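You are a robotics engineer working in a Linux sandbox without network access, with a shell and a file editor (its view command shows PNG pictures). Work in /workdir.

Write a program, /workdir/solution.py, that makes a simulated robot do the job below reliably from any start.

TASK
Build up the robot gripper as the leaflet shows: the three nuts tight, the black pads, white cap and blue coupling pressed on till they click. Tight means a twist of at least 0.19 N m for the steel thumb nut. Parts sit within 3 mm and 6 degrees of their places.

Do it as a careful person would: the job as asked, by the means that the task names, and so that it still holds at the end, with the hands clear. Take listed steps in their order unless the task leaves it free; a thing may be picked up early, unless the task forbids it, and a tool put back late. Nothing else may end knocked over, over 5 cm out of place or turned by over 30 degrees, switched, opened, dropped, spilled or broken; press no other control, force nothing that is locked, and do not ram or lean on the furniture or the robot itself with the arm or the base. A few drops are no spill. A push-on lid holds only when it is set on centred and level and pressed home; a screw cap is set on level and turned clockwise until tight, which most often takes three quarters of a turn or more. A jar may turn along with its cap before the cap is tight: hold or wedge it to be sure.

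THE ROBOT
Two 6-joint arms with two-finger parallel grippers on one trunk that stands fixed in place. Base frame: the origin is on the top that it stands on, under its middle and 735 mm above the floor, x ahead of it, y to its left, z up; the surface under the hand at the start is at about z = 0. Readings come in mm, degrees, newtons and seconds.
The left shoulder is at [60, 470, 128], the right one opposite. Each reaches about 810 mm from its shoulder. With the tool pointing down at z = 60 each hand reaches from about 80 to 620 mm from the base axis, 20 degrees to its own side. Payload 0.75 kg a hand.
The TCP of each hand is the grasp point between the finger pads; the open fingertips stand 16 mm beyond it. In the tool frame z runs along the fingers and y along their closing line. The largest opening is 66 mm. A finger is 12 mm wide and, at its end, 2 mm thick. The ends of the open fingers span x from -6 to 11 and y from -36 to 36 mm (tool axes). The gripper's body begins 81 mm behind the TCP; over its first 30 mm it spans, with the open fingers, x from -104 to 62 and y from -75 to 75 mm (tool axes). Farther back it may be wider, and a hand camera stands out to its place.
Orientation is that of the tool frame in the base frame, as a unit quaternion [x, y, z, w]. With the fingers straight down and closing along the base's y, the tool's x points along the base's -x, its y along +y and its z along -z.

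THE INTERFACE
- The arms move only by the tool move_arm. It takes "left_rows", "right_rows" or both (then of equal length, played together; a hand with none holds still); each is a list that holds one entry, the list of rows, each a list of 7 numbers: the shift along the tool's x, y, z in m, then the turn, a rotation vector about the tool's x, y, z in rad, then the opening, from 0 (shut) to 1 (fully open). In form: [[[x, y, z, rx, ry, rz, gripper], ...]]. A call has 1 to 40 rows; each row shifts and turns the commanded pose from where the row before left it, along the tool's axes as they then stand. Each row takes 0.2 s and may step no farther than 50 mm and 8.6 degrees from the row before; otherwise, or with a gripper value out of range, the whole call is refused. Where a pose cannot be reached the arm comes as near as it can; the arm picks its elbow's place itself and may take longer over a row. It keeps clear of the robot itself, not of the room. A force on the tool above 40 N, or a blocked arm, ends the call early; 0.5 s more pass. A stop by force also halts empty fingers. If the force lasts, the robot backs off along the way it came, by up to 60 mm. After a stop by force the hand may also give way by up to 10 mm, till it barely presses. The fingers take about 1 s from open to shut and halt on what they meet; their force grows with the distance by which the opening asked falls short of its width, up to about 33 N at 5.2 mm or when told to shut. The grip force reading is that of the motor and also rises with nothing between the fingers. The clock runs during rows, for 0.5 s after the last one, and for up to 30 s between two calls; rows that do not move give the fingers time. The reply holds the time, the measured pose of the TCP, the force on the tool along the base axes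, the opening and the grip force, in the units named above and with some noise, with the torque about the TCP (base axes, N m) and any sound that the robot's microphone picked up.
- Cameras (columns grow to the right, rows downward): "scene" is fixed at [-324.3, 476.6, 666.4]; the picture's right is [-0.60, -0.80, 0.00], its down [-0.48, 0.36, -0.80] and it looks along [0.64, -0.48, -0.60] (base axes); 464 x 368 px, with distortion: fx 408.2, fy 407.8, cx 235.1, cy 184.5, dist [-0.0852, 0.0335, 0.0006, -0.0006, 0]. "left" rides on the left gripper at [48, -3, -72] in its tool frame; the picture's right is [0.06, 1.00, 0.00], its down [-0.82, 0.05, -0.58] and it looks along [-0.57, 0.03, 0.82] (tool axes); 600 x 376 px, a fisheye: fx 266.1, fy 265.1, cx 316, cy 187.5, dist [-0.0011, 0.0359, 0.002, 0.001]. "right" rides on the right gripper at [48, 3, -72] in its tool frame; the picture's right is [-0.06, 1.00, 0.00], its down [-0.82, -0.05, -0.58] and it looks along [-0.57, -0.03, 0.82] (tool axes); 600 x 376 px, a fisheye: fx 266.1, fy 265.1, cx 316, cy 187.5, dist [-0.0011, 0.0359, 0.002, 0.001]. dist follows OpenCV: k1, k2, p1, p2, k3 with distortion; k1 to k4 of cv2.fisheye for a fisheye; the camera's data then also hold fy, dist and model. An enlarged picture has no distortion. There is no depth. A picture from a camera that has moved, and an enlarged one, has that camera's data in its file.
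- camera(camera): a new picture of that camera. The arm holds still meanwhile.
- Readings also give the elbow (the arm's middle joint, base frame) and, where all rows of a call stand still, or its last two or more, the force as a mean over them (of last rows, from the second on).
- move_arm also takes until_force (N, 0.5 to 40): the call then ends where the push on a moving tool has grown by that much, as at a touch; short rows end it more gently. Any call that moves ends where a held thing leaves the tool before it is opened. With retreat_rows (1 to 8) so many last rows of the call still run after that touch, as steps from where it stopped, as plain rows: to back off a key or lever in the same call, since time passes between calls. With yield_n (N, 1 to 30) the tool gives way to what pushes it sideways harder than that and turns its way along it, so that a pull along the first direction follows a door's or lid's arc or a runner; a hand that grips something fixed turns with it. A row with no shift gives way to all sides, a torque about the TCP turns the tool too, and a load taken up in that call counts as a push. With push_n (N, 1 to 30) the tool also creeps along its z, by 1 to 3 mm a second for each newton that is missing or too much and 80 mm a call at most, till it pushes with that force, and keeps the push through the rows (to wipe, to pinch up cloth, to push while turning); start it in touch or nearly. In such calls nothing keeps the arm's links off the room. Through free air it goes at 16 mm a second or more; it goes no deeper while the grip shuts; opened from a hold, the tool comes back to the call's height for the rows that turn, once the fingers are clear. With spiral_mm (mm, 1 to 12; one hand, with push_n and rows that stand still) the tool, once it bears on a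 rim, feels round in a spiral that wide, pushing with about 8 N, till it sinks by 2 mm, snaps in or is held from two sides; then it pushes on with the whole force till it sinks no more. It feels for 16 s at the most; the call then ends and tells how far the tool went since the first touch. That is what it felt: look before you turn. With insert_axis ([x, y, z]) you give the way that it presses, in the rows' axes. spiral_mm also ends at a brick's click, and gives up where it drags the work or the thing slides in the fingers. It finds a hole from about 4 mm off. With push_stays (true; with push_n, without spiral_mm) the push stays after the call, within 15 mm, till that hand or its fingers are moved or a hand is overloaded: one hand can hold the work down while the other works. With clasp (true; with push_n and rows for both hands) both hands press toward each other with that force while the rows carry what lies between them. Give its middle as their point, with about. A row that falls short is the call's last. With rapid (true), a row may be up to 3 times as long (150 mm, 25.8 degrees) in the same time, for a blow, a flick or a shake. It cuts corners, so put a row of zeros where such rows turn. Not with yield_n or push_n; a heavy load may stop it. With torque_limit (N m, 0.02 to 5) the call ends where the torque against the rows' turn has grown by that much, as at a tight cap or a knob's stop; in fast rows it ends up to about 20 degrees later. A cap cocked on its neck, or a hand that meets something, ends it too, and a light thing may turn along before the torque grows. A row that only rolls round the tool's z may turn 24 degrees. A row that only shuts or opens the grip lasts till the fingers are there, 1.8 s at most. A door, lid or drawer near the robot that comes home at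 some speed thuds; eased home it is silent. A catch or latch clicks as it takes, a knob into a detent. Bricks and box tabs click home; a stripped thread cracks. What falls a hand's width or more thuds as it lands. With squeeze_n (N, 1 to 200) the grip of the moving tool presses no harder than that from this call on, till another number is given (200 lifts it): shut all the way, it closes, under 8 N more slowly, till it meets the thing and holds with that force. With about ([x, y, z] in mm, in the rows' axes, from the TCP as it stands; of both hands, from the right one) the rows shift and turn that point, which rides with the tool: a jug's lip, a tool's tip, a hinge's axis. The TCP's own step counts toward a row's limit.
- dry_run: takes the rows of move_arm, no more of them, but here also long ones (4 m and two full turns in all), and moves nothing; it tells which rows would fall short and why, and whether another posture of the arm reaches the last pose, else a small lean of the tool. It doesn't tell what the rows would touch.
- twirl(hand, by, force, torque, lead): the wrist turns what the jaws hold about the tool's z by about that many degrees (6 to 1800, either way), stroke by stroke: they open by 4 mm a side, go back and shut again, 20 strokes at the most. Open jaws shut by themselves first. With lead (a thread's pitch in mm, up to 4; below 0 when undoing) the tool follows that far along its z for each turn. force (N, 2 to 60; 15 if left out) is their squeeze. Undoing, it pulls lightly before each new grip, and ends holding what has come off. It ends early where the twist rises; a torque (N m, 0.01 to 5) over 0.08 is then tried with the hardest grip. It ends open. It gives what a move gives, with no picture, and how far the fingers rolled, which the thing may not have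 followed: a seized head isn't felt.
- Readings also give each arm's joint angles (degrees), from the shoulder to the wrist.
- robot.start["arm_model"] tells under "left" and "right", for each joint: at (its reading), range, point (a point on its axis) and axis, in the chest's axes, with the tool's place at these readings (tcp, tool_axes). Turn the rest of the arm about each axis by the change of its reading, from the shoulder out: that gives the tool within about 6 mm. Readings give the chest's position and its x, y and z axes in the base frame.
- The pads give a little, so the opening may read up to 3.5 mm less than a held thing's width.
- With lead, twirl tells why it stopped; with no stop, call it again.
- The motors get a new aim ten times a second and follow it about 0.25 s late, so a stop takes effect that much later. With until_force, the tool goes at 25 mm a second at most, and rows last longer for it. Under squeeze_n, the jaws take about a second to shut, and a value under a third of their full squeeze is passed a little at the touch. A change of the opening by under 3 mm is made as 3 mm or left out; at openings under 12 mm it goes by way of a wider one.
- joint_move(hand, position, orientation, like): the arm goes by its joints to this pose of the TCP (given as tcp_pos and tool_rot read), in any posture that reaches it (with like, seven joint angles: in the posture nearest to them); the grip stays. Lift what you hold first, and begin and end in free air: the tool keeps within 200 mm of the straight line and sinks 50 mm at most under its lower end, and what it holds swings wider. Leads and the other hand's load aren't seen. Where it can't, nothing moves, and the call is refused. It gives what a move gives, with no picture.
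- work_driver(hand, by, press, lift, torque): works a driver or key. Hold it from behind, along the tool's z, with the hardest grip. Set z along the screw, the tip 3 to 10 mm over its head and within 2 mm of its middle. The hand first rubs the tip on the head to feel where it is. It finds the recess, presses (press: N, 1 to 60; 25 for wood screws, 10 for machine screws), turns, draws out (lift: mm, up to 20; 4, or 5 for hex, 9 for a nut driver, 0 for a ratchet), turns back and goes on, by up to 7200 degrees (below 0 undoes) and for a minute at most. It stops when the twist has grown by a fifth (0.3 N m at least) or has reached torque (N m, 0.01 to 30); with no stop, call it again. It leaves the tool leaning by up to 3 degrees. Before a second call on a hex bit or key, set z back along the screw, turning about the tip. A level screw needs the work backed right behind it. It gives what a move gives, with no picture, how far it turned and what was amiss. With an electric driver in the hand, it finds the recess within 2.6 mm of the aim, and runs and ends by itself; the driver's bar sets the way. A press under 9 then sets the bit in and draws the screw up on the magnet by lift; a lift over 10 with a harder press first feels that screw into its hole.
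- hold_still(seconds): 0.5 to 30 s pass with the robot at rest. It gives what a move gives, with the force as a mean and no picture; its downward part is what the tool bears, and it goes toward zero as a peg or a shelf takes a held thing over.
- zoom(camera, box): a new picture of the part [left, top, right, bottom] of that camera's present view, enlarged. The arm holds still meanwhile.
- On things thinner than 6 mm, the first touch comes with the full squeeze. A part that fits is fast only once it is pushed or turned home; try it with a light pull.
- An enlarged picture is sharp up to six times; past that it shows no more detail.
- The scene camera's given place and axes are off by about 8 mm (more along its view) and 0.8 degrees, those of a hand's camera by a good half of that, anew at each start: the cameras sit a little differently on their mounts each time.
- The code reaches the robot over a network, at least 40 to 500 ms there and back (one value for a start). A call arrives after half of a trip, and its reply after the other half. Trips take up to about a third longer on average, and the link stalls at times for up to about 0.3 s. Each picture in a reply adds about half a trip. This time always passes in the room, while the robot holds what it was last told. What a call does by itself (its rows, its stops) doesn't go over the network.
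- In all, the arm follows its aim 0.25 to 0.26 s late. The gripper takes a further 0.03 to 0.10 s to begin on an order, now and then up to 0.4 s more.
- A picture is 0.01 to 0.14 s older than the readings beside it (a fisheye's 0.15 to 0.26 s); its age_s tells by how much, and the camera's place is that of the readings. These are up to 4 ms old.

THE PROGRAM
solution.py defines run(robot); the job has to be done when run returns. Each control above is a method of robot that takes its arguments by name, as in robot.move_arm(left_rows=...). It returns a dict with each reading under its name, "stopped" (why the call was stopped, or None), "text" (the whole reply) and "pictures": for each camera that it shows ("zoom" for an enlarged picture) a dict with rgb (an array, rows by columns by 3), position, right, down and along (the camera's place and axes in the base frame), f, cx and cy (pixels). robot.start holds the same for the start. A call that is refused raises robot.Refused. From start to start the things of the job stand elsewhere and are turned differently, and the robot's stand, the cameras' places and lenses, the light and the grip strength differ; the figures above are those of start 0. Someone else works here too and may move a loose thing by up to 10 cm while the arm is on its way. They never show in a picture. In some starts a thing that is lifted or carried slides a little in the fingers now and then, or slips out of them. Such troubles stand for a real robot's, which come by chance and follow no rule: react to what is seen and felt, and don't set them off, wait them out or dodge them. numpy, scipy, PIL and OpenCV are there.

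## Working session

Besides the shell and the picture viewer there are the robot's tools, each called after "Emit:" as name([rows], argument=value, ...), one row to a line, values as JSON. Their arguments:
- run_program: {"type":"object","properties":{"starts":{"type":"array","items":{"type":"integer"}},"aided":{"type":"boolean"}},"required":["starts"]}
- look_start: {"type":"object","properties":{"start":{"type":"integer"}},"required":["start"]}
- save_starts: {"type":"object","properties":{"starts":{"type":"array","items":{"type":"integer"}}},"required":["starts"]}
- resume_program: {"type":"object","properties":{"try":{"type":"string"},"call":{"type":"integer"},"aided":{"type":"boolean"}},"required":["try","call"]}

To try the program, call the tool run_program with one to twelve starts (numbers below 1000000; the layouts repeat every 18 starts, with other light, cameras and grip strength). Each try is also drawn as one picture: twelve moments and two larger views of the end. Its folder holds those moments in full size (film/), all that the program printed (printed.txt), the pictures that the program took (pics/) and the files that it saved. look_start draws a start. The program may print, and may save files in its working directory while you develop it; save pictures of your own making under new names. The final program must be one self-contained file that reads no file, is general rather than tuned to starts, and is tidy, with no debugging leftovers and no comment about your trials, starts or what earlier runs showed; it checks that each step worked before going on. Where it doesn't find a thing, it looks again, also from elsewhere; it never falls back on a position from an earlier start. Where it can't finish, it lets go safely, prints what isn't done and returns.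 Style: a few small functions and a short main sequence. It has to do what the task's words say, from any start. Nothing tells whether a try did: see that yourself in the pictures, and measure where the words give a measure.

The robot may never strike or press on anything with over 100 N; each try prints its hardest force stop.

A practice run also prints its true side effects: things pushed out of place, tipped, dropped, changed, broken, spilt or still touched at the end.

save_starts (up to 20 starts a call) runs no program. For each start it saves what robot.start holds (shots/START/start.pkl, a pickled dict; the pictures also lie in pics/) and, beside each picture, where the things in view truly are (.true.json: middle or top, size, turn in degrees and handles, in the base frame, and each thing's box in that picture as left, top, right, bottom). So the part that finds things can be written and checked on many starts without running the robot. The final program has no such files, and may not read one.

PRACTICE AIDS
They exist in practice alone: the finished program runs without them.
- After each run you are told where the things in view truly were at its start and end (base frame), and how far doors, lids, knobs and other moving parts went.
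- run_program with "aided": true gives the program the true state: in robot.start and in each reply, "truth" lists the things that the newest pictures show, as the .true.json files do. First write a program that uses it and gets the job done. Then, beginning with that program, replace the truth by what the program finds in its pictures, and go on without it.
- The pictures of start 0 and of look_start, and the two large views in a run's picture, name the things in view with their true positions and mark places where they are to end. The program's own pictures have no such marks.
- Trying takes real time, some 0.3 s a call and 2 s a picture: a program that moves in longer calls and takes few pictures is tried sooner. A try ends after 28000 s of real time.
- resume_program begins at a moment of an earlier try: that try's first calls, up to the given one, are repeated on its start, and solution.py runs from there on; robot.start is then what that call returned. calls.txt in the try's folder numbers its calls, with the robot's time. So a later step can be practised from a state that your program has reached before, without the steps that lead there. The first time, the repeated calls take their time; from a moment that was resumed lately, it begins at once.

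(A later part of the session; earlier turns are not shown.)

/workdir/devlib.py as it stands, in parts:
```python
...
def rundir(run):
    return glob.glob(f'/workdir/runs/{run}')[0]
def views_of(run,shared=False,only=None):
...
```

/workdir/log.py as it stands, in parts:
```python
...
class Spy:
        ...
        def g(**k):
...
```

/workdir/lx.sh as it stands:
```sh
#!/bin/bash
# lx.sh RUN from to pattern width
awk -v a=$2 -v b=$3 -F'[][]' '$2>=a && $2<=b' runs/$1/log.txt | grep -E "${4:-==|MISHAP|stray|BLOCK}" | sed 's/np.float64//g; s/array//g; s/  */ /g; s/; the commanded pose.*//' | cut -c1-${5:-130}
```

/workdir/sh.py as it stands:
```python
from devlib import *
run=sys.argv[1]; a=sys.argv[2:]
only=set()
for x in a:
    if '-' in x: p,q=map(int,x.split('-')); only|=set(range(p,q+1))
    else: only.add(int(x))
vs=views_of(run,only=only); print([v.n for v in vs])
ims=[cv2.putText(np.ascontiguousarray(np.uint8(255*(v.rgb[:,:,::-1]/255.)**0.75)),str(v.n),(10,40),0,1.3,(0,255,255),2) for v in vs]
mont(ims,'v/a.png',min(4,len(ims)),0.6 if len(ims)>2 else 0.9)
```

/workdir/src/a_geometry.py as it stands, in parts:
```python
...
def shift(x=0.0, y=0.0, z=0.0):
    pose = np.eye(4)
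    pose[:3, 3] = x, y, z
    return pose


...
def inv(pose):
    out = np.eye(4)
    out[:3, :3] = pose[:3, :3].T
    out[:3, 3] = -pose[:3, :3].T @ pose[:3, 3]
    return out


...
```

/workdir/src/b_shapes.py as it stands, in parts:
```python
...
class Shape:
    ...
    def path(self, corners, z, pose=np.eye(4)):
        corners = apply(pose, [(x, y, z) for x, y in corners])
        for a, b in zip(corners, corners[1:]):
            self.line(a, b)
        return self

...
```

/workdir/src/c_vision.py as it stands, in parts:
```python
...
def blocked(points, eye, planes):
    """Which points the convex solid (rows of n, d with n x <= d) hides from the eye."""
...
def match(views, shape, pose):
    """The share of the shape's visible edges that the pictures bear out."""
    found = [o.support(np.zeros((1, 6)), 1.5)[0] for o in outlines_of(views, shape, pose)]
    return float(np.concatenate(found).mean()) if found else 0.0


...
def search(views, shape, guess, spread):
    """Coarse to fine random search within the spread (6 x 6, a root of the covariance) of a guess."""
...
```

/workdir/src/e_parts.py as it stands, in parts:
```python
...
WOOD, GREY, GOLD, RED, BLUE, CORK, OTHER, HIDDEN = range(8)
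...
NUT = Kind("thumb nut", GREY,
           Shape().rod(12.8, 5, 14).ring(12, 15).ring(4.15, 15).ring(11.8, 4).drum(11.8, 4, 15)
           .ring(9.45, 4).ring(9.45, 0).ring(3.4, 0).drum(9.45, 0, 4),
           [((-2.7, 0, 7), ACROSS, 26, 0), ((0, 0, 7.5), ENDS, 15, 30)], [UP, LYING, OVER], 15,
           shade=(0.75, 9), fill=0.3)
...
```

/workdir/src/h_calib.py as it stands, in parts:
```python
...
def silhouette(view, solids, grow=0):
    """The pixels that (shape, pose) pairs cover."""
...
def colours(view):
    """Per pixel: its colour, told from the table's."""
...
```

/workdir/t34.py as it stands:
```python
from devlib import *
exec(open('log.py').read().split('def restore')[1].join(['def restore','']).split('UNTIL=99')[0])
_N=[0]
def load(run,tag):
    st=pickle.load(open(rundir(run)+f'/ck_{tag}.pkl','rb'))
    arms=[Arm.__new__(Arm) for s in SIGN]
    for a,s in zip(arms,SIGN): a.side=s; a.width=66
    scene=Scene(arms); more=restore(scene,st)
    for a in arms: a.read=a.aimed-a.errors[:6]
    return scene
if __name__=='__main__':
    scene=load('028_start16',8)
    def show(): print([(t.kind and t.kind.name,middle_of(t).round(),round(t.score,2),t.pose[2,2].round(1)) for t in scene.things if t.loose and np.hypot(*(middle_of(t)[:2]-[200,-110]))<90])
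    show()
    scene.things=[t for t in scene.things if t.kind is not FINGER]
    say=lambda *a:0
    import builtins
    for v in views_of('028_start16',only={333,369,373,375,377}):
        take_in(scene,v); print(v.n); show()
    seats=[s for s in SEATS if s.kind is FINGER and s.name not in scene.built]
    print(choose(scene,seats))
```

```bash
cd /workdir && grep -E "patch.*\[ ?3[5-7][0-9]\.  ?[45][0-9][0-9]" runs/045_start99/log.txt | cut -c1-150; python3 sh.py 045_start99 457-460 2-20; ./lx.sh 045_start105 600 640 "==|MISHAP|seen|closer|flipped|patch" 150;  ./lx.sh 045_start117 860 880 "==|MISHAP|seen|closer|flipped|patch" 150
```

```text
[69]    patch 5 [366. 426.] 666 brass dowel 0.36 None (np.float64(0.9), 0.44, 0.35)
[69]    patch 5 [366. 507.] 741 brass dowel 0.4 None (np.float64(1.0), 0.46, 0.4)
[69]    patch 7 [365. 427.] 633 brass dowel 0.4 None (np.float64(0.92), 0.77, 0.42)
[69]    patch 7 [365. 507.] 684 thumb nut 0.89 1.0 (np.float64(0.73), 2.27, 1.0)
[5, 7, 9, 11, 13, 15, 17, 19, 459]
[620] == thumb nut None right 81 [358.29 -35.58 7.75]
[622] patch 622 [ 388. -100.] 502 spring 0.73 1.0 ((0.88), 1.11, 1.0)
[622] patch 622 [358. -37.] 597 thumb nut 0.77 1.0 ((0.87), 1.45, 1.0)
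[622] seen 0.89 [357.45 -36.96 8.07] right cost 11 g0 w26 take 7 tilt 8 open 12 put 4 tilt 8 open 12
[625] flipped 0.19 [-52, -30, -26]
[625] closer 0.19 [-8.21 -1.66 -1.33 -0. 0.01 0. ] z 3.0 up [-0. -0. 1.]
[625] MISHAP the part does not show under the fingers
[629] patch 629 [421. -69.] 732 thumb nut 0.86 1.0 ((0.81), 1.17, 1.0)
[629] patch 629 [ 422. -151.] 728 black pad 0.68 1.0 ((0.78), 0.36, 1.0)
[629] patch 629 [388. -98.] 278 spring 0.78 1.0 ((0.77), 1.04, 1.0)
[629] patch 629 [ 341. -142.] 206 blue coupling 0.63 0.63 ((0.49), 0.77, 1.0)
[629] patch 629 [ 159. -218.] 301 white cap 0.75 0.79 ((0.73), 1.52, 1.0)
[629] == thumb nut None right 71 [419.99 -68.86 8.01]
[631] patch 631 [419. -69.] 605 thumb nut 0.82 1.0 ((0.88), 1.06, 1.0)
[631] patch 631 [ 425. -151.] 578 black pad 0.84 0.47 ((0.86), 0.37, 1.0)
[631] patch 631 [385. -98.] 198 spring 0.62 1.0 ((0.69), 0.97, 1.0)
[631] patch 631 [ 344. -148.] 415 blue coupling 0.63 0.84 ((0.74), 0.82, 1.0)
[631] seen 0.94 [419.11 -69.01 7.88] right cost 0 g0 w26 take 0 tilt 0 open 12 put 0 tilt 0 open 12
[634] flipped 0.44 [-2, 36, 36]
[634] closer 0.76 [ 0.09 0.16 0.41 -0. 0.03 0. ] z -0.0 up [-0. 0. 1.]
[869] patch 838 [464. -54.] 699 white cap 0.84 0.81 ((0.89), 1.56, 1.0)
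[869] patch 838 [351. 75.] 616 black pad 0.76 1.0 ((0.83), 0.4, 1.0)
[869] patch 840 [249. 126.] 2653 yellow star 0.91 1.0 ((0.97), 1.62, 1.0)
[869] patch 840 [352. 73.] 603 black pad 0.77 1.0 ((0.83), 0.37, 1.0)
[869] patch 842 [239. 126.] 1361 yellow star 0.89 0.81 ((0.96), 1.48, 1.0)
[869] patch 844 [ 22. 356.] 820 thumb nut 0.34 None ((0.71), 1.03, 0.63)
[869] patch 844 [243. 135.] 975 yellow star 0.84 0.62 ((0.96), 1.33, 1.0)
[869] patch 855 [ 347. -277.] 496 spring 0.66 1.0 ((0.78), 0.77, 1.0)
[869] patch 855 [ 333. -396.] 600 black pad 0.73 1.0 ((0.85), 0.41, 1.0)
[869] patch 855 [ 176. -415.] 219 thumb nut 0.82 0.73 ((0.57), 1.26, 1.0)
[869] patch 859 [469. -62.] 259 white cap 0.7 0.08 ((1.0), 1.62, 0.61)
[869] patch 859 [ 393. -175.] 648 blue coupling 0.63 1.0 ((0.8), 0.77, 1.0)
[869] patch 861 [ 336. -389.] 364 black pad 0.49 0.63 ((0.88), 0.43, 1.0)
[869] patch 861 [ 346. -284.] 174 spring 0.81 1.0 ((0.56), 0.96, 1.0)
[869] patch 861 [ 368. -125.] 665 black pad 0.72 1.0 ((0.88), 0.49, 1.0)
[869] patch 861 [ 390. -177.] 409 blue coupling 0.68 0.93 ((0.73), 0.94, 1.0)
[869] patch 865 [232. 95.] 389 yellow star 0.88 0.12 ((0.98), 1.13, 1.0)
[869] patch 867 [234. 91.] 213 yellow star 0.76 0.03 ((0.96), 1.07, 0.76)
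[869] patch 867 [465. -55.] 498 white cap 0.87 1.0 ((0.93), 1.64, 1.0)
[869] patch 867 [ 369. -122.] 461 black pad 0.78 0.92 ((0.8), 0.47, 1.0)
[869] patch 869 [367. 17.] 91 thumb nut 0.51 None ((0.34), 0.94, 0.91)
[869] patch 869 [466. -55.] 318 white cap 0.9 1.0 ((0.96), 1.69, 1.0)
[869] patch 869 [ 371. -131.] 320 black pad 0.74 0.48 ((0.78), 0.44, 0.86)
[869] patch 869 [ 394. -174.] 411 blue coupling 0.67 0.65 ((0.86), 0.93, 1.0)
[869] == thumb nut None right 113 [ 175.26 -411.15 7.96]
[871] patch 871 [ 172. -413.] 656 thumb nut 0.78 1.0 ((0.9), 1.07, 1.0)
[871] seen 0.9 [ 172.51 -412.85 7.77] right cost 44 g0 w26 take 21 tilt 31 open 12 put 23 tilt 31 open 12
[874] flipped 0.08 [-72, -41, -43]
[874] closer 0.11 [ 2.21 -0.97 1.07 0.02 -0.01 -0.04] z 0.5 up [0.27 0.15 0.95]
[874] MISHAP the part does not show under the fingers
[878] patch 878 [ 261. -408.] 474 thumb nut 0.9 1.0 ((0.76), 1.21, 1.0)
[878] patch 878 [ 330. -397.] 474 black pad 0.72 1.0 ((0.76), 0.35, 1.0)
[878] patch 878 [ 347. -278.] 359 spring 0.61 1.0 ((0.85), 0.83, 1.0)
[878] == thumb nut thumb nut 2 right 14 [ 259.55 -407.82 7.68]
[880] patch 880 [ 260. -409.] 586 thumb nut 0.76 1.0 ((0.85), 1.02, 1.0)
[880] patch 880 [ 331. -399.] 537 black pad 0.75 1.0 ((0.87), 0.37, 1.0)
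[880] seen 0.88 [ 260.35 -408.75 7.31] right cost 14 g0 w26 take 10 tilt 0 open 12 put 4 tilt 0 open 12
```

View /workdir/v/a.png

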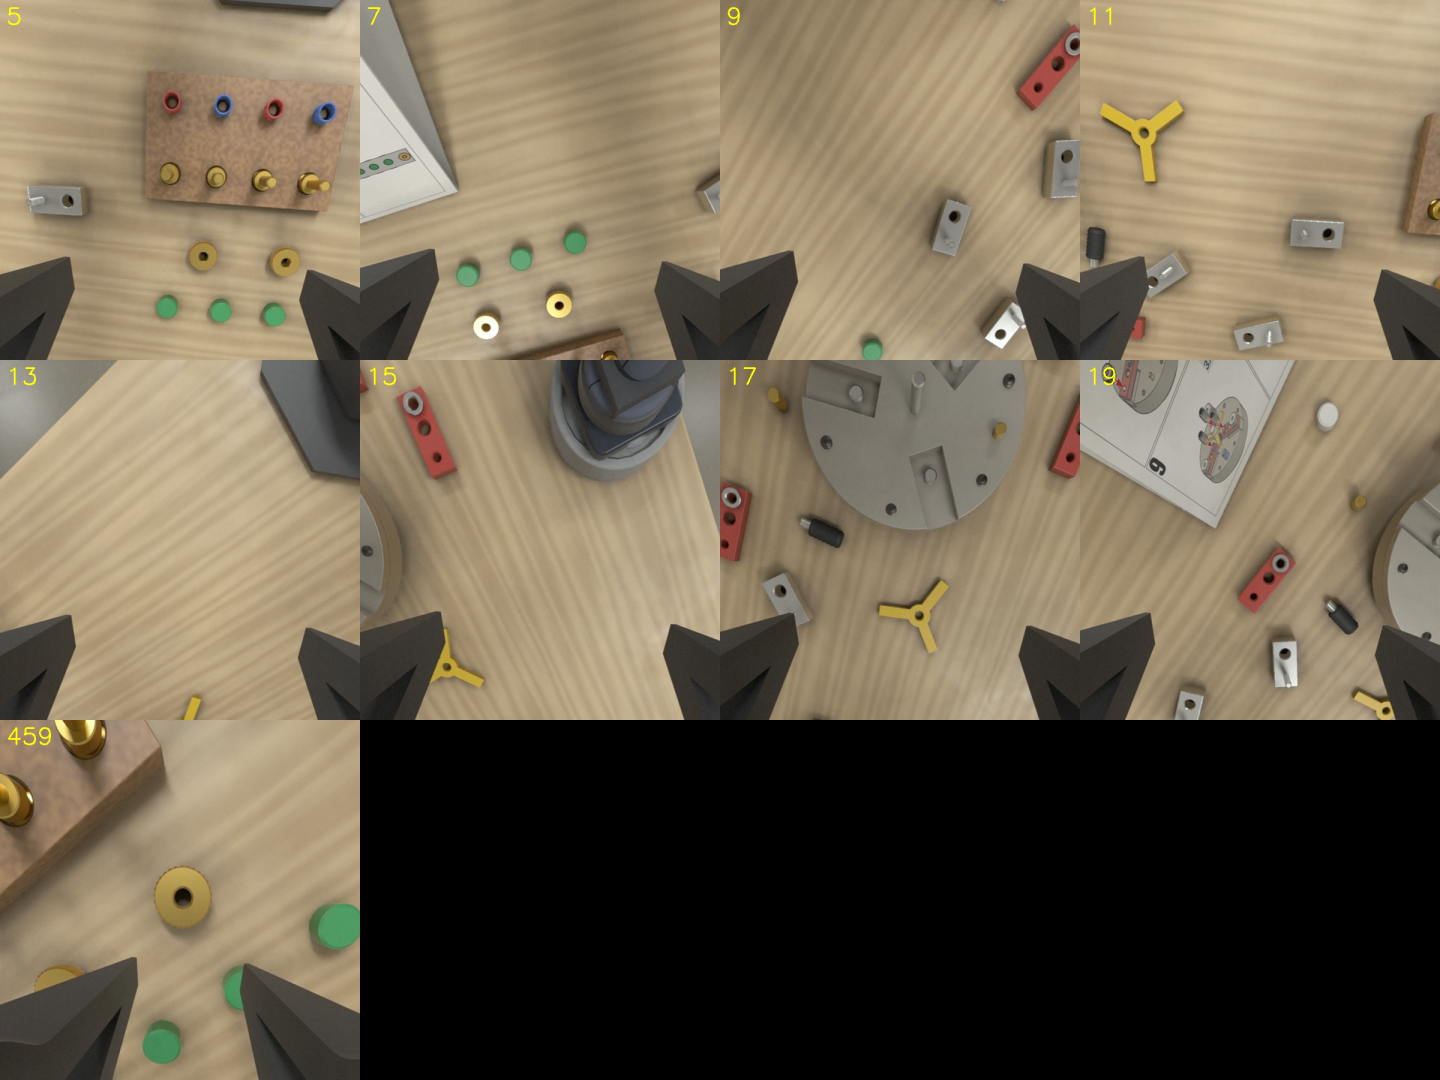

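```bash
cd /workdir && P="==|MISHAP|seen|closer|reach|shut|TEXT|held|lower"; ./lx.sh 045_start100 332 345 "$P" 150; echo; ./lx.sh 045_start102 292 304 "$P" 150; echo; ./lx.sh 045_start106 326 338 "$P" 150; echo; ./lx.sh 045_start117 96 262 "==|MISHAP|seen|closer|shut|TEXT|stray|inspect|BLOCK" 150
```

```text
[333] reach [-0.05 1.4 1.67] 0.22
[334] held [(([ 0.35, 0.06, 0.11, 0.13, 0.1 , -0. ]), 0.82), (([ 0.35, 0.04, 0.12, 0.38, 0.12, -0.01]), 0.82)]
[336] reach [1.12 1.07 0.64] 0.3
[337] reach [-0.16 1.49 -0.41] 0.42
[338] reach [-0.51 1.75 -6.05] 0.59
[339] reach [-3.1 3.78 -3.15] 1.26
[340] reach [-0.94 2.53 -6.89] 1.0
[341] MISHAP something holds the hand back
[344] held [(([-0.03, -0.06, -0.04, 0.21, -0.06, 0.12]), 0.82), (([-0.84, -0.02, 0.26, -0.52, -0.31, 0.17]), 0.79)]
[345] reach [-0.2 -0.24 0.85] 0.14

[293] seen 1.03 [163.58 89.97 8.51] right cost 9 g0 w22 take 5 tilt 8 open 12 put 4 tilt 8 open 12
[295] reach [-0.1 0.61 -0.31] 0.37
[296] closer 0.86 [-0.79 -0.15 0.22 -0.09 -0.02 -0.29] z 0.9 up [-0. 0. 1.]
[297] reach [0.26 0.68 0.37] 0.53
[299] shut 0.0 of 22 26.2 off [0.82 0.9 0.82]
[300] MISHAP the fingers have not closed on the part
[304] == red finger red finger 1 left 29 [ 77.44 268.54 7.62]

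[326] == red finger red finger 3 right 77 [ 276.65 -118.76 7.39]
[329] seen 1.0 [ 276.25 -118.65 6.66] right cost 90 g34 w22 take 44 tilt 24 open 5 put 12 tilt 24 open 12
[331] reach [ 0.8 0.07 -0.38] 0.26
[332] closer 0.92 [-0.99 0.55 1.06 -0. -0.14 0.04] z -1.4 up [ 0.27 -0.14 0.95]
[333] reach [ 0.39 0.47 -0.32] 0.4
[335] MISHAP the fingers have not got round the part

[100] BLOCKED [0. 0.]
[104] MISHAP stopped in row 5 (left hand): the held thing left the tool
[107] inspect [ 0.6 0.2 -1.48 0.05 0.22 -0.27] 0.33 0.86 17
[110] inspect [-0.4 1.97 1.63 -1.98 -0.26 -0.28] 0.31 0.84 15
[112] inspect [-0.23 -1.32 1.8 1.08 -0.24 1.96] 0.35 0.92 16
[114] inspect [ 0.31 0.72 -7.64 -0.89 0.15 -0.04] 0.32 0.99 23
[114] MISHAP the part does not show in its seat
[122] stray base jaw [((0.39), ([259., 67., 55.]), ([ 0.99, -0.15, 0. ])), ((0.31), ([242., 58., 75.]), ([-1. , 0.01, 0.08])), ((0.3), ([271., 55., 73
[122] == base jaw base jaw 2 left 29 [428.85 239.96 23.34]
[124] seen 0.93 [430.4 240.53 22.64] left cost 29 g27 w24 take 1 tilt 0 open 12 put 1 tilt 0 open 12
[127] closer 0.81 [-0.31 0.34 -0.53 0.1 0.06 -0.2 ] z -0.6 up [-0. -0. 1.]
[132] shut 23.5 of 24 33.0 off [ 0.4 -0.5 -0.21]
[144] MISHAP something holds the hand back
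[147] MISHAP the part sits badly in the fingers
[156] == base jaw base jaw 1 left 61 [323.92 287.64 23.64]
[158] seen 0.87 [323.44 288.36 23.82] left cost 62 g27 w24 take 8 tilt 8 open 12 put 27 tilt 8 open 12
[161] closer 0.81 [-0.05 -0.51 0.74 -0.04 -0.04 0.1 ] z -0.6 up [0. 0. 1.]
[165] shut 23.5 of 24 32.7 off [-0.14 0.44 0.67]
[186] inspect [ 0.75 0.44 1.68 0.12 -0.31 -0.36] 0.85 1.0 9
[188] inspect [ 0.19 -0.02 -0.02 -0.23 -0.03 0.24] 0.77 0.99 16
[188] == base jaw None left 181 [ 90. 120. 23.9]
[190] seen 1.01 [ 89.36 138.79 22.9 ] False
[190] == base jaw base jaw 3 left 62 [ 89.36 138.79 22.9 ]
[192] seen 1.01 [ 89.2 139.14 22.82] left cost 62 g27 w24 take 4 tilt 8 open 12 put 31 tilt 8 open 12
[195] closer 0.78 [-0.06 0.03 -0.18 -0.14 0.02 -0.17] z -0.8 up [0. 0. 1.]
[199] shut 23.5 of 24 33.2 off [ 0.75 0.22 -0.77]
[237] BLOCKED [0. 0.]
[253] inspect [-0.1 0.05 -0.34 -0.47 -0.03 -0.59] 0.84 0.95 15
[253] == base jaw None left 261 [258.82 66.81 55.15]
[255] seen 0.0 [258.82 66.81 55.15] left cost 144 g20 w24 take 94 tilt 59 open 8 put 30 tilt 31 open 12
[258] closer 0.18 [ 2.38 -5.04 1.9 -1.82 3.67 8.95] z 27.5 up [ 0.1 -0.11 0.99]
[258] MISHAP the part does not show under the fingers
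```

```bash
cd /workdir && python3 sh.py 045_start117 99-160 255-300; ./lx.sh 045_start117 84 106 "held|lower|off|reach|BLOCK" 170;  ./lx.sh 045_start117 258 300 "==|MISHAP|seen|closer|shut|TEXT|stray|inspect|BLOCK" 150
```

```text
[102, 103, 107, 110, 112, 114, 118, 120, 122, 124, 127, 134, 137, 138, 147, 150, 156, 158, 255, 258, 262, 264, 266, 268, 271, 278, 280, 287, 290, 297]
[84] reach [ 0.78 -1.11 0.84] 0.65
[85] reach [-0.34 -0.18 -2.64] 0.24
[86] reach [ 0.74 -0.62 1.19] 0.09
[87] reach [-0.66 0.96 0.46] 0.27
[88] reach [-0.41 -0.46 -0.62] 0.11
[89] held [(([ 0.44, -0.04, 0.06, 0.21, 1.45, -0.15]), 0.81), (([ 0.77, -0.17, -0.56, 0.42, 0.77, -0.19]), 0.8)]
[90] off [ 0.66 0.8 2.93 0.27 -1.59 0.07]
[91] reach [-1.01 -0.27 0.21] 0.09
[92] reach [ 0.51 -0.6 0.83] 0.54
[93] reach [ 0.07 0.53 -0.73] 0.26
[94] off [ 0.46 -0.76 3.7 -0.2 0.11 0.19]
[95] reach [-0.14 -0.36 0.92] 0.39
[96] off [-0.29 0.82 3.66 0.16 -0.32 0.26]
[97] lower 9.0 [-0.29 0.31 7.01 0.03 -0.58] [0.5, 0.4, 1.5] False
[98] lower 5.0 [-0.55 0.48 4.21 0.06 -0.38] [1.6, -2.5, 4.9] False
[99] lower -1.5 [-1.01 0.16 3.04 0.01 0.15] [1.6, -1.0, 14.6] False
[100] lower -3.5 [-1.04 0.16 3.04 0.01 0.19] [0.2, 0.8, 15.4] False
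[100] BLOCKED [0. 0.]
[102] held [(([ 0.85, -0.07, 0.7 , -0.43, 1.21, 0.14]), 0.65), (([ 0.11, -0.07, 3.56, 0.22, 1.7 , -0.01]), 0.8)]
[103] off [ 3.25 -0.61 0.04 0.08 -2.67 0.13]
[104] STOP move_arm stopped in row 5 (left hand): the held thing left the tool
[104] MISHAP stopped in row 5 (left hand): the held thing left the tool
[258] closer 0.18 [ 2.38 -5.04 1.9 -1.82 3.67 8.95] z 27.5 up [ 0.1 -0.11 0.99]
[258] MISHAP the part does not show under the fingers
[266] stray base jaw [((0.73), ([261., 48., 72.]), ([-0.09, 0.56, 0.82])), ((0.45), ([259., 79., 58.]), ([-0.1 , 0.99, 0.1 ])), ((0.34), ([256., 58., 
[266] == base jaw None left 161 [260.94 47.94 72.09]
[268] seen 0.92 [259.49 47.03 70.38] left cost 70 g25 w48 take 44 tilt 34 open 8 put 2 tilt 0 open 12
[271] closer 0.81 [ 0.05 -1.13 -2. -1.55 -0.82 0.77] z 44.1 up [-0.05 0.08 1. ]
[276] shut 47.5 of 48 32.5 off [-0.58 0.44 0.26]
[284] == base jaw base jaw 2 right 29 [ 90. -40. 23.65]
[287] seen 1.01 [ 89.65 -37.48 22.21] right cost 30 g27 w24 take 0 tilt 0 open 12 put 2 tilt 0 open 12
[290] closer 0.81 [-0.09 -0.9 1.44 0.25 -0.03 0.43] z -2.9 up [ 0. -0. 1.]
[295] shut 23.5 of 24 33.1 off [ 1.63 -0.88 1.02]
[298] MISHAP stopped in row 7 (right hand): the held thing left the tool
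```

View /workdir/v/a.png

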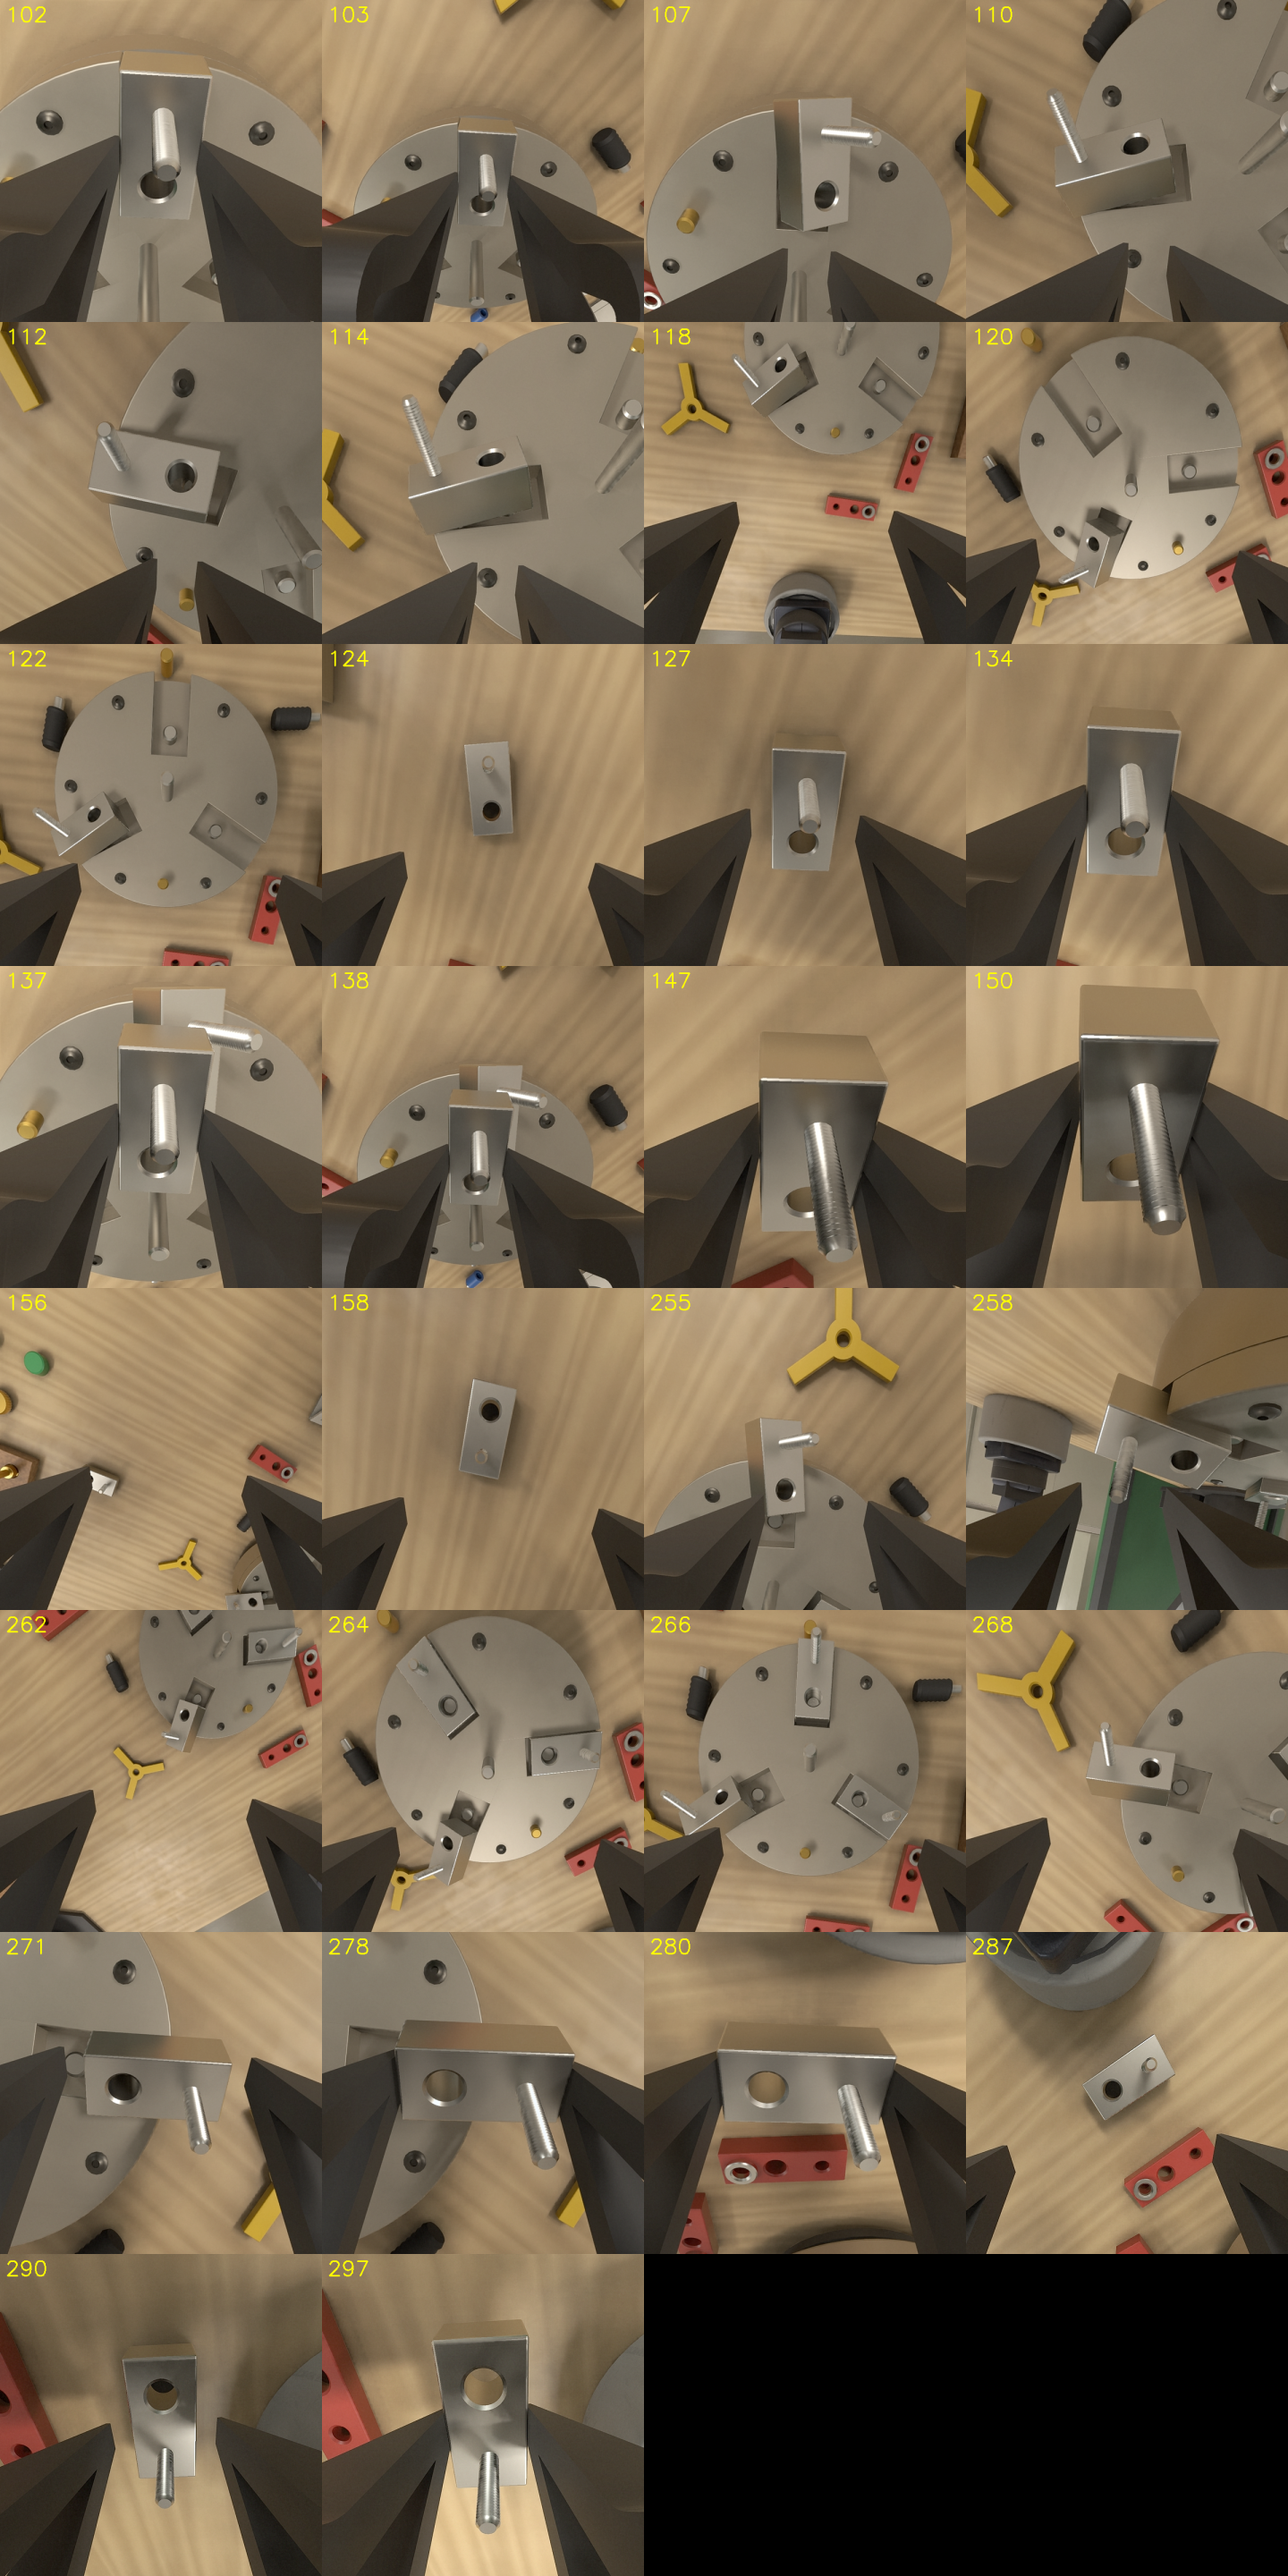

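```bash
cd /workdir && cat > t83.py <<'E'
import glob,re,collections
tot=collections.Counter(); sl=collections.Counter(); ev=[]; blocked=collections.Counter()
for f in sorted(glob.glob('runs/03[5-9]_*/log.txt')+glob.glob('runs/04[025]_*/log.txt')):
    L=open(f).read()
    if 'DROPPED' in L: continue
    npick=0; key=None
    for l in L.splitlines():
        m=re.match(r'\[(\d+)\] == (\w+ \w+)',l)
        if m: name=m.group(2)
        m=re.search(r'seen .* g(\d+) w',l)
        if m: g=m.group(1)
        m=re.match(r'\[(\d+)\] +shut',l)
        if m: npick+=1; key=(name,g); tot[key]+=1; n0=int(m.group(1))
        if 'BLOCKED' in l: blocked[key]+=1
        m=re.match(r'\[(\d+)\] STOP.*left the tool',l)
        if m: sl[key]+=1; ev.append((f[5:17],npick,key[0][-5:],key[1],int(m.group(1))-n0))
for k in sorted(tot):
    if tot[k]>8 or sl[k]: print(k,tot[k],'slips',sl[k],'blocked',blocked[k])
print(ev)
E
python3 t83.py
```

```text
('base jaw', '27') 196 slips 10 blocked 41
('black pad', '0') 151 slips 0 blocked 20
('black pad', '10') 14 slips 0 blocked 0
('black pad', '14') 19 slips 0 blocked 12
('black pad', '27') 12 slips 0 blocked 0
('black pad', '30') 12 slips 0 blocked 0
('blue coupling', '0') 68 slips 0 blocked 28
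('brass dowel', '14') 177 slips 0 blocked 2
('brass dowel', '27') 28 slips 0 blocked 11
('red finger', '0') 146 slips 1 blocked 3
('red finger', '14') 23 slips 1 blocked 1
('red finger', '20') 9 slips 0 blocked 2
('spring spring', '0') 55 slips 0 blocked 10
('thumb nut', '0') 193 slips 3 blocked 12
('white cap', '0') 53 slips 0 blocked 0
('yellow star', '0') 50 slips 0 blocked 1
[('035_start56/', 2, 'e jaw', '27', 3), ('035_start56/', 16, 'b nut', '0', 1), ('035_start60/', 3, 'e jaw', '27', 1), ('035_start60/', 4, 'e jaw', '27', 3), ('035_start63/', 7, 'inger', '0', 3), ('039_start70/', 2, 'e jaw', '27', 18), ('039_start74/', 7, 'inger', '14', 1), ('040_start82/', 2, 'e jaw', '27', 1), ('040_start83/', 12, 'b nut', '0', 1), ('042_start92/', 10, 'b nut', '0', 3), ('042_start94/', 1, 'e jaw', '27', 1), ('045_start103', 1, 'e jaw', '27', 3), ('045_start104', 2, 'e jaw', '27', 3), ('045_start117', 1, 'e jaw', '27', 27), ('045_start117', 6, 'e jaw', '27', 3)]
```

```bash
cd /workdir && cat > t84.py <<'E'
import glob,re,collections
H=collections.defaultdict(list)
for f in sorted(glob.glob('runs/03[5-9]_*/log.txt')+glob.glob('runs/04[025]_*/log.txt')):
    L=open(f).read()
    if 'DROPPED' in L: continue
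    for l in L.splitlines():
        m=re.match(r'\[(\d+)\] == (\w+ \w+)',l)
        if m: name=m.group(2)
        m=re.search(r'lower \S+ \[([^\]]*)\]',l)
        if m: last=[float(x) for x in m.group(1).split()]
        if 'BLOCKED' in l: H[name].append(last)
for k,v in H.items():
    print(k,sorted(round(x[2]) for x in v))
print([(round(x[0],1),round(x[1],1)) for x in H['base jaw']])
E
python3 t84.py
```

```text
black pad [7, 8, 8, 8, 8, 8, 8, 8, 8, 9, 9, 9, 9, 9, 9, 9, 9, 9, 9, 9, 9, 9, 9, 10, 10, 10, 10, 10, 10, 10, 11, 12]
base jaw [3, 3, 3, 4, 4, 4, 6, 6, 6, 6, 6, 6, 6, 6, 6, 6, 7, 7, 7, 7, 7, 7, 7, 8, 8, 9, 10, 10, 10, 11, 11, 12, 12, 12, 13, 13, 14, 14, 14, 15, 17]
red finger [4, 4, 4, 11, 26, 27]
blue coupling [9, 9, 9, 10, 10, 10, 10, 10, 10, 11, 11, 11, 11, 11, 12, 12, 12, 12, 12, 12, 13, 13, 13, 13, 14, 14, 14, 14, 15]
spring spring [23, 32, 36, 40, 40, 41, 42, 42, 42, 42]
thumb nut [13, 13, 13, 13, 13, 14, 15, 15, 16, 16, 16, 16]
brass dowel [9, 9, 9, 10, 10, 10, 10, 10, 10, 10, 11, 11, 13]
yellow star [4]
[(0.2, 0.2), (-0.5, -0.0), (0.1, 0.5), (0.1, 0.6), (0.5, -0.4), (-0.4, 0.2), (-2.2, -1.3), (-0.8, 0.7), (-0.8, -0.5), (-1.6, -0.1), (0.3, -0.5), (-1.2, -0.2), (-2.4, -0.8), (-1.8, -0.6), (0.0, 0.1), (0.2, -0.7), (1.1, 0.3), (-0.3, -1.0), (-0.4, 0.4), (-0.3, -0.2), (2.9, 0.0), (0.3, -0.5), (-1.6, -0.1), (-0.6, 0.0), (0.7, -1.6), (-0.7, 0.2), (-0.3, 0.5), (0.7, -2.0), (-0.3, 0.3), (0.0, -0.3), (-0.2, 0.1), (-0.6, 0.1), (-0.8, -0.1), (-0.1, 0.6), (0.0, 0.3), (-0.3, 0.2), (-0.6, -0.2), (2.4, 1.3), (1.4, 1.3), (-1.0, 0.2), (0.6, 0.8)]
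```

```bash
cd /workdir && cat > t85.py <<'E'
from t34 import *
# gold share of steel parts in hover views
import collections
res=collections.defaultdict(list)
for run in sys.argv[1:]:
    run=os.path.basename(run); L=open(rundir(run)+'/log.txt').read().splitlines(); ck=None; jobs=[]
    for l in L:
        m=re.match(r'\[(\d+)\] CHECKPOINT (\d+s?) ',l)
        if m: ck=m.group(2)
        m=re.match(r'\[(\d+)\] == (\w+ \w+|spring)',l)
        if m: name=m.group(2) if not m.group(2).startswith('spring') else 'spring'
        m=re.match(r'\[(\d+)\] +seen \S+ \[([^\]]*)\]',l)
        if m: at=np.array(m.group(2).split(),float); ns=int(m.group(1))
        m=re.match(r'\[(\d+)\] +closer (\S+)',l)
        if m and name in('thumb nut',) and float(m.group(2))>0.5: jobs.append((ns,int(m.group(1)),ck,name,at,float(m.group(2))))
    V={v.n:v for v in views_of(run,only={j[1] for j in jobs})}
    for ns,n,ck,name,at,sc in jobs:
        view=V[n]; part=shift(*at)@inv(NUT.middle)
        shown=colours(view)[silhouette(view,[(NUT.shape,part)])&(colours(view)!=HIDDEN)]
        res['gold'].append((shown==GOLD).mean()); res['grey'].append((shown==GREY).mean())
for k,v in res.items(): print(k,len(v),np.percentile(v,[0,5,50,95,100]))
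E
python3 t85.py runs/04[025]_* runs/039_*
```

```text
gold 166 [0.   0.   0.   0.01 0.05]
grey 166 [0.39 0.66 0.72 0.87 0.98]
```

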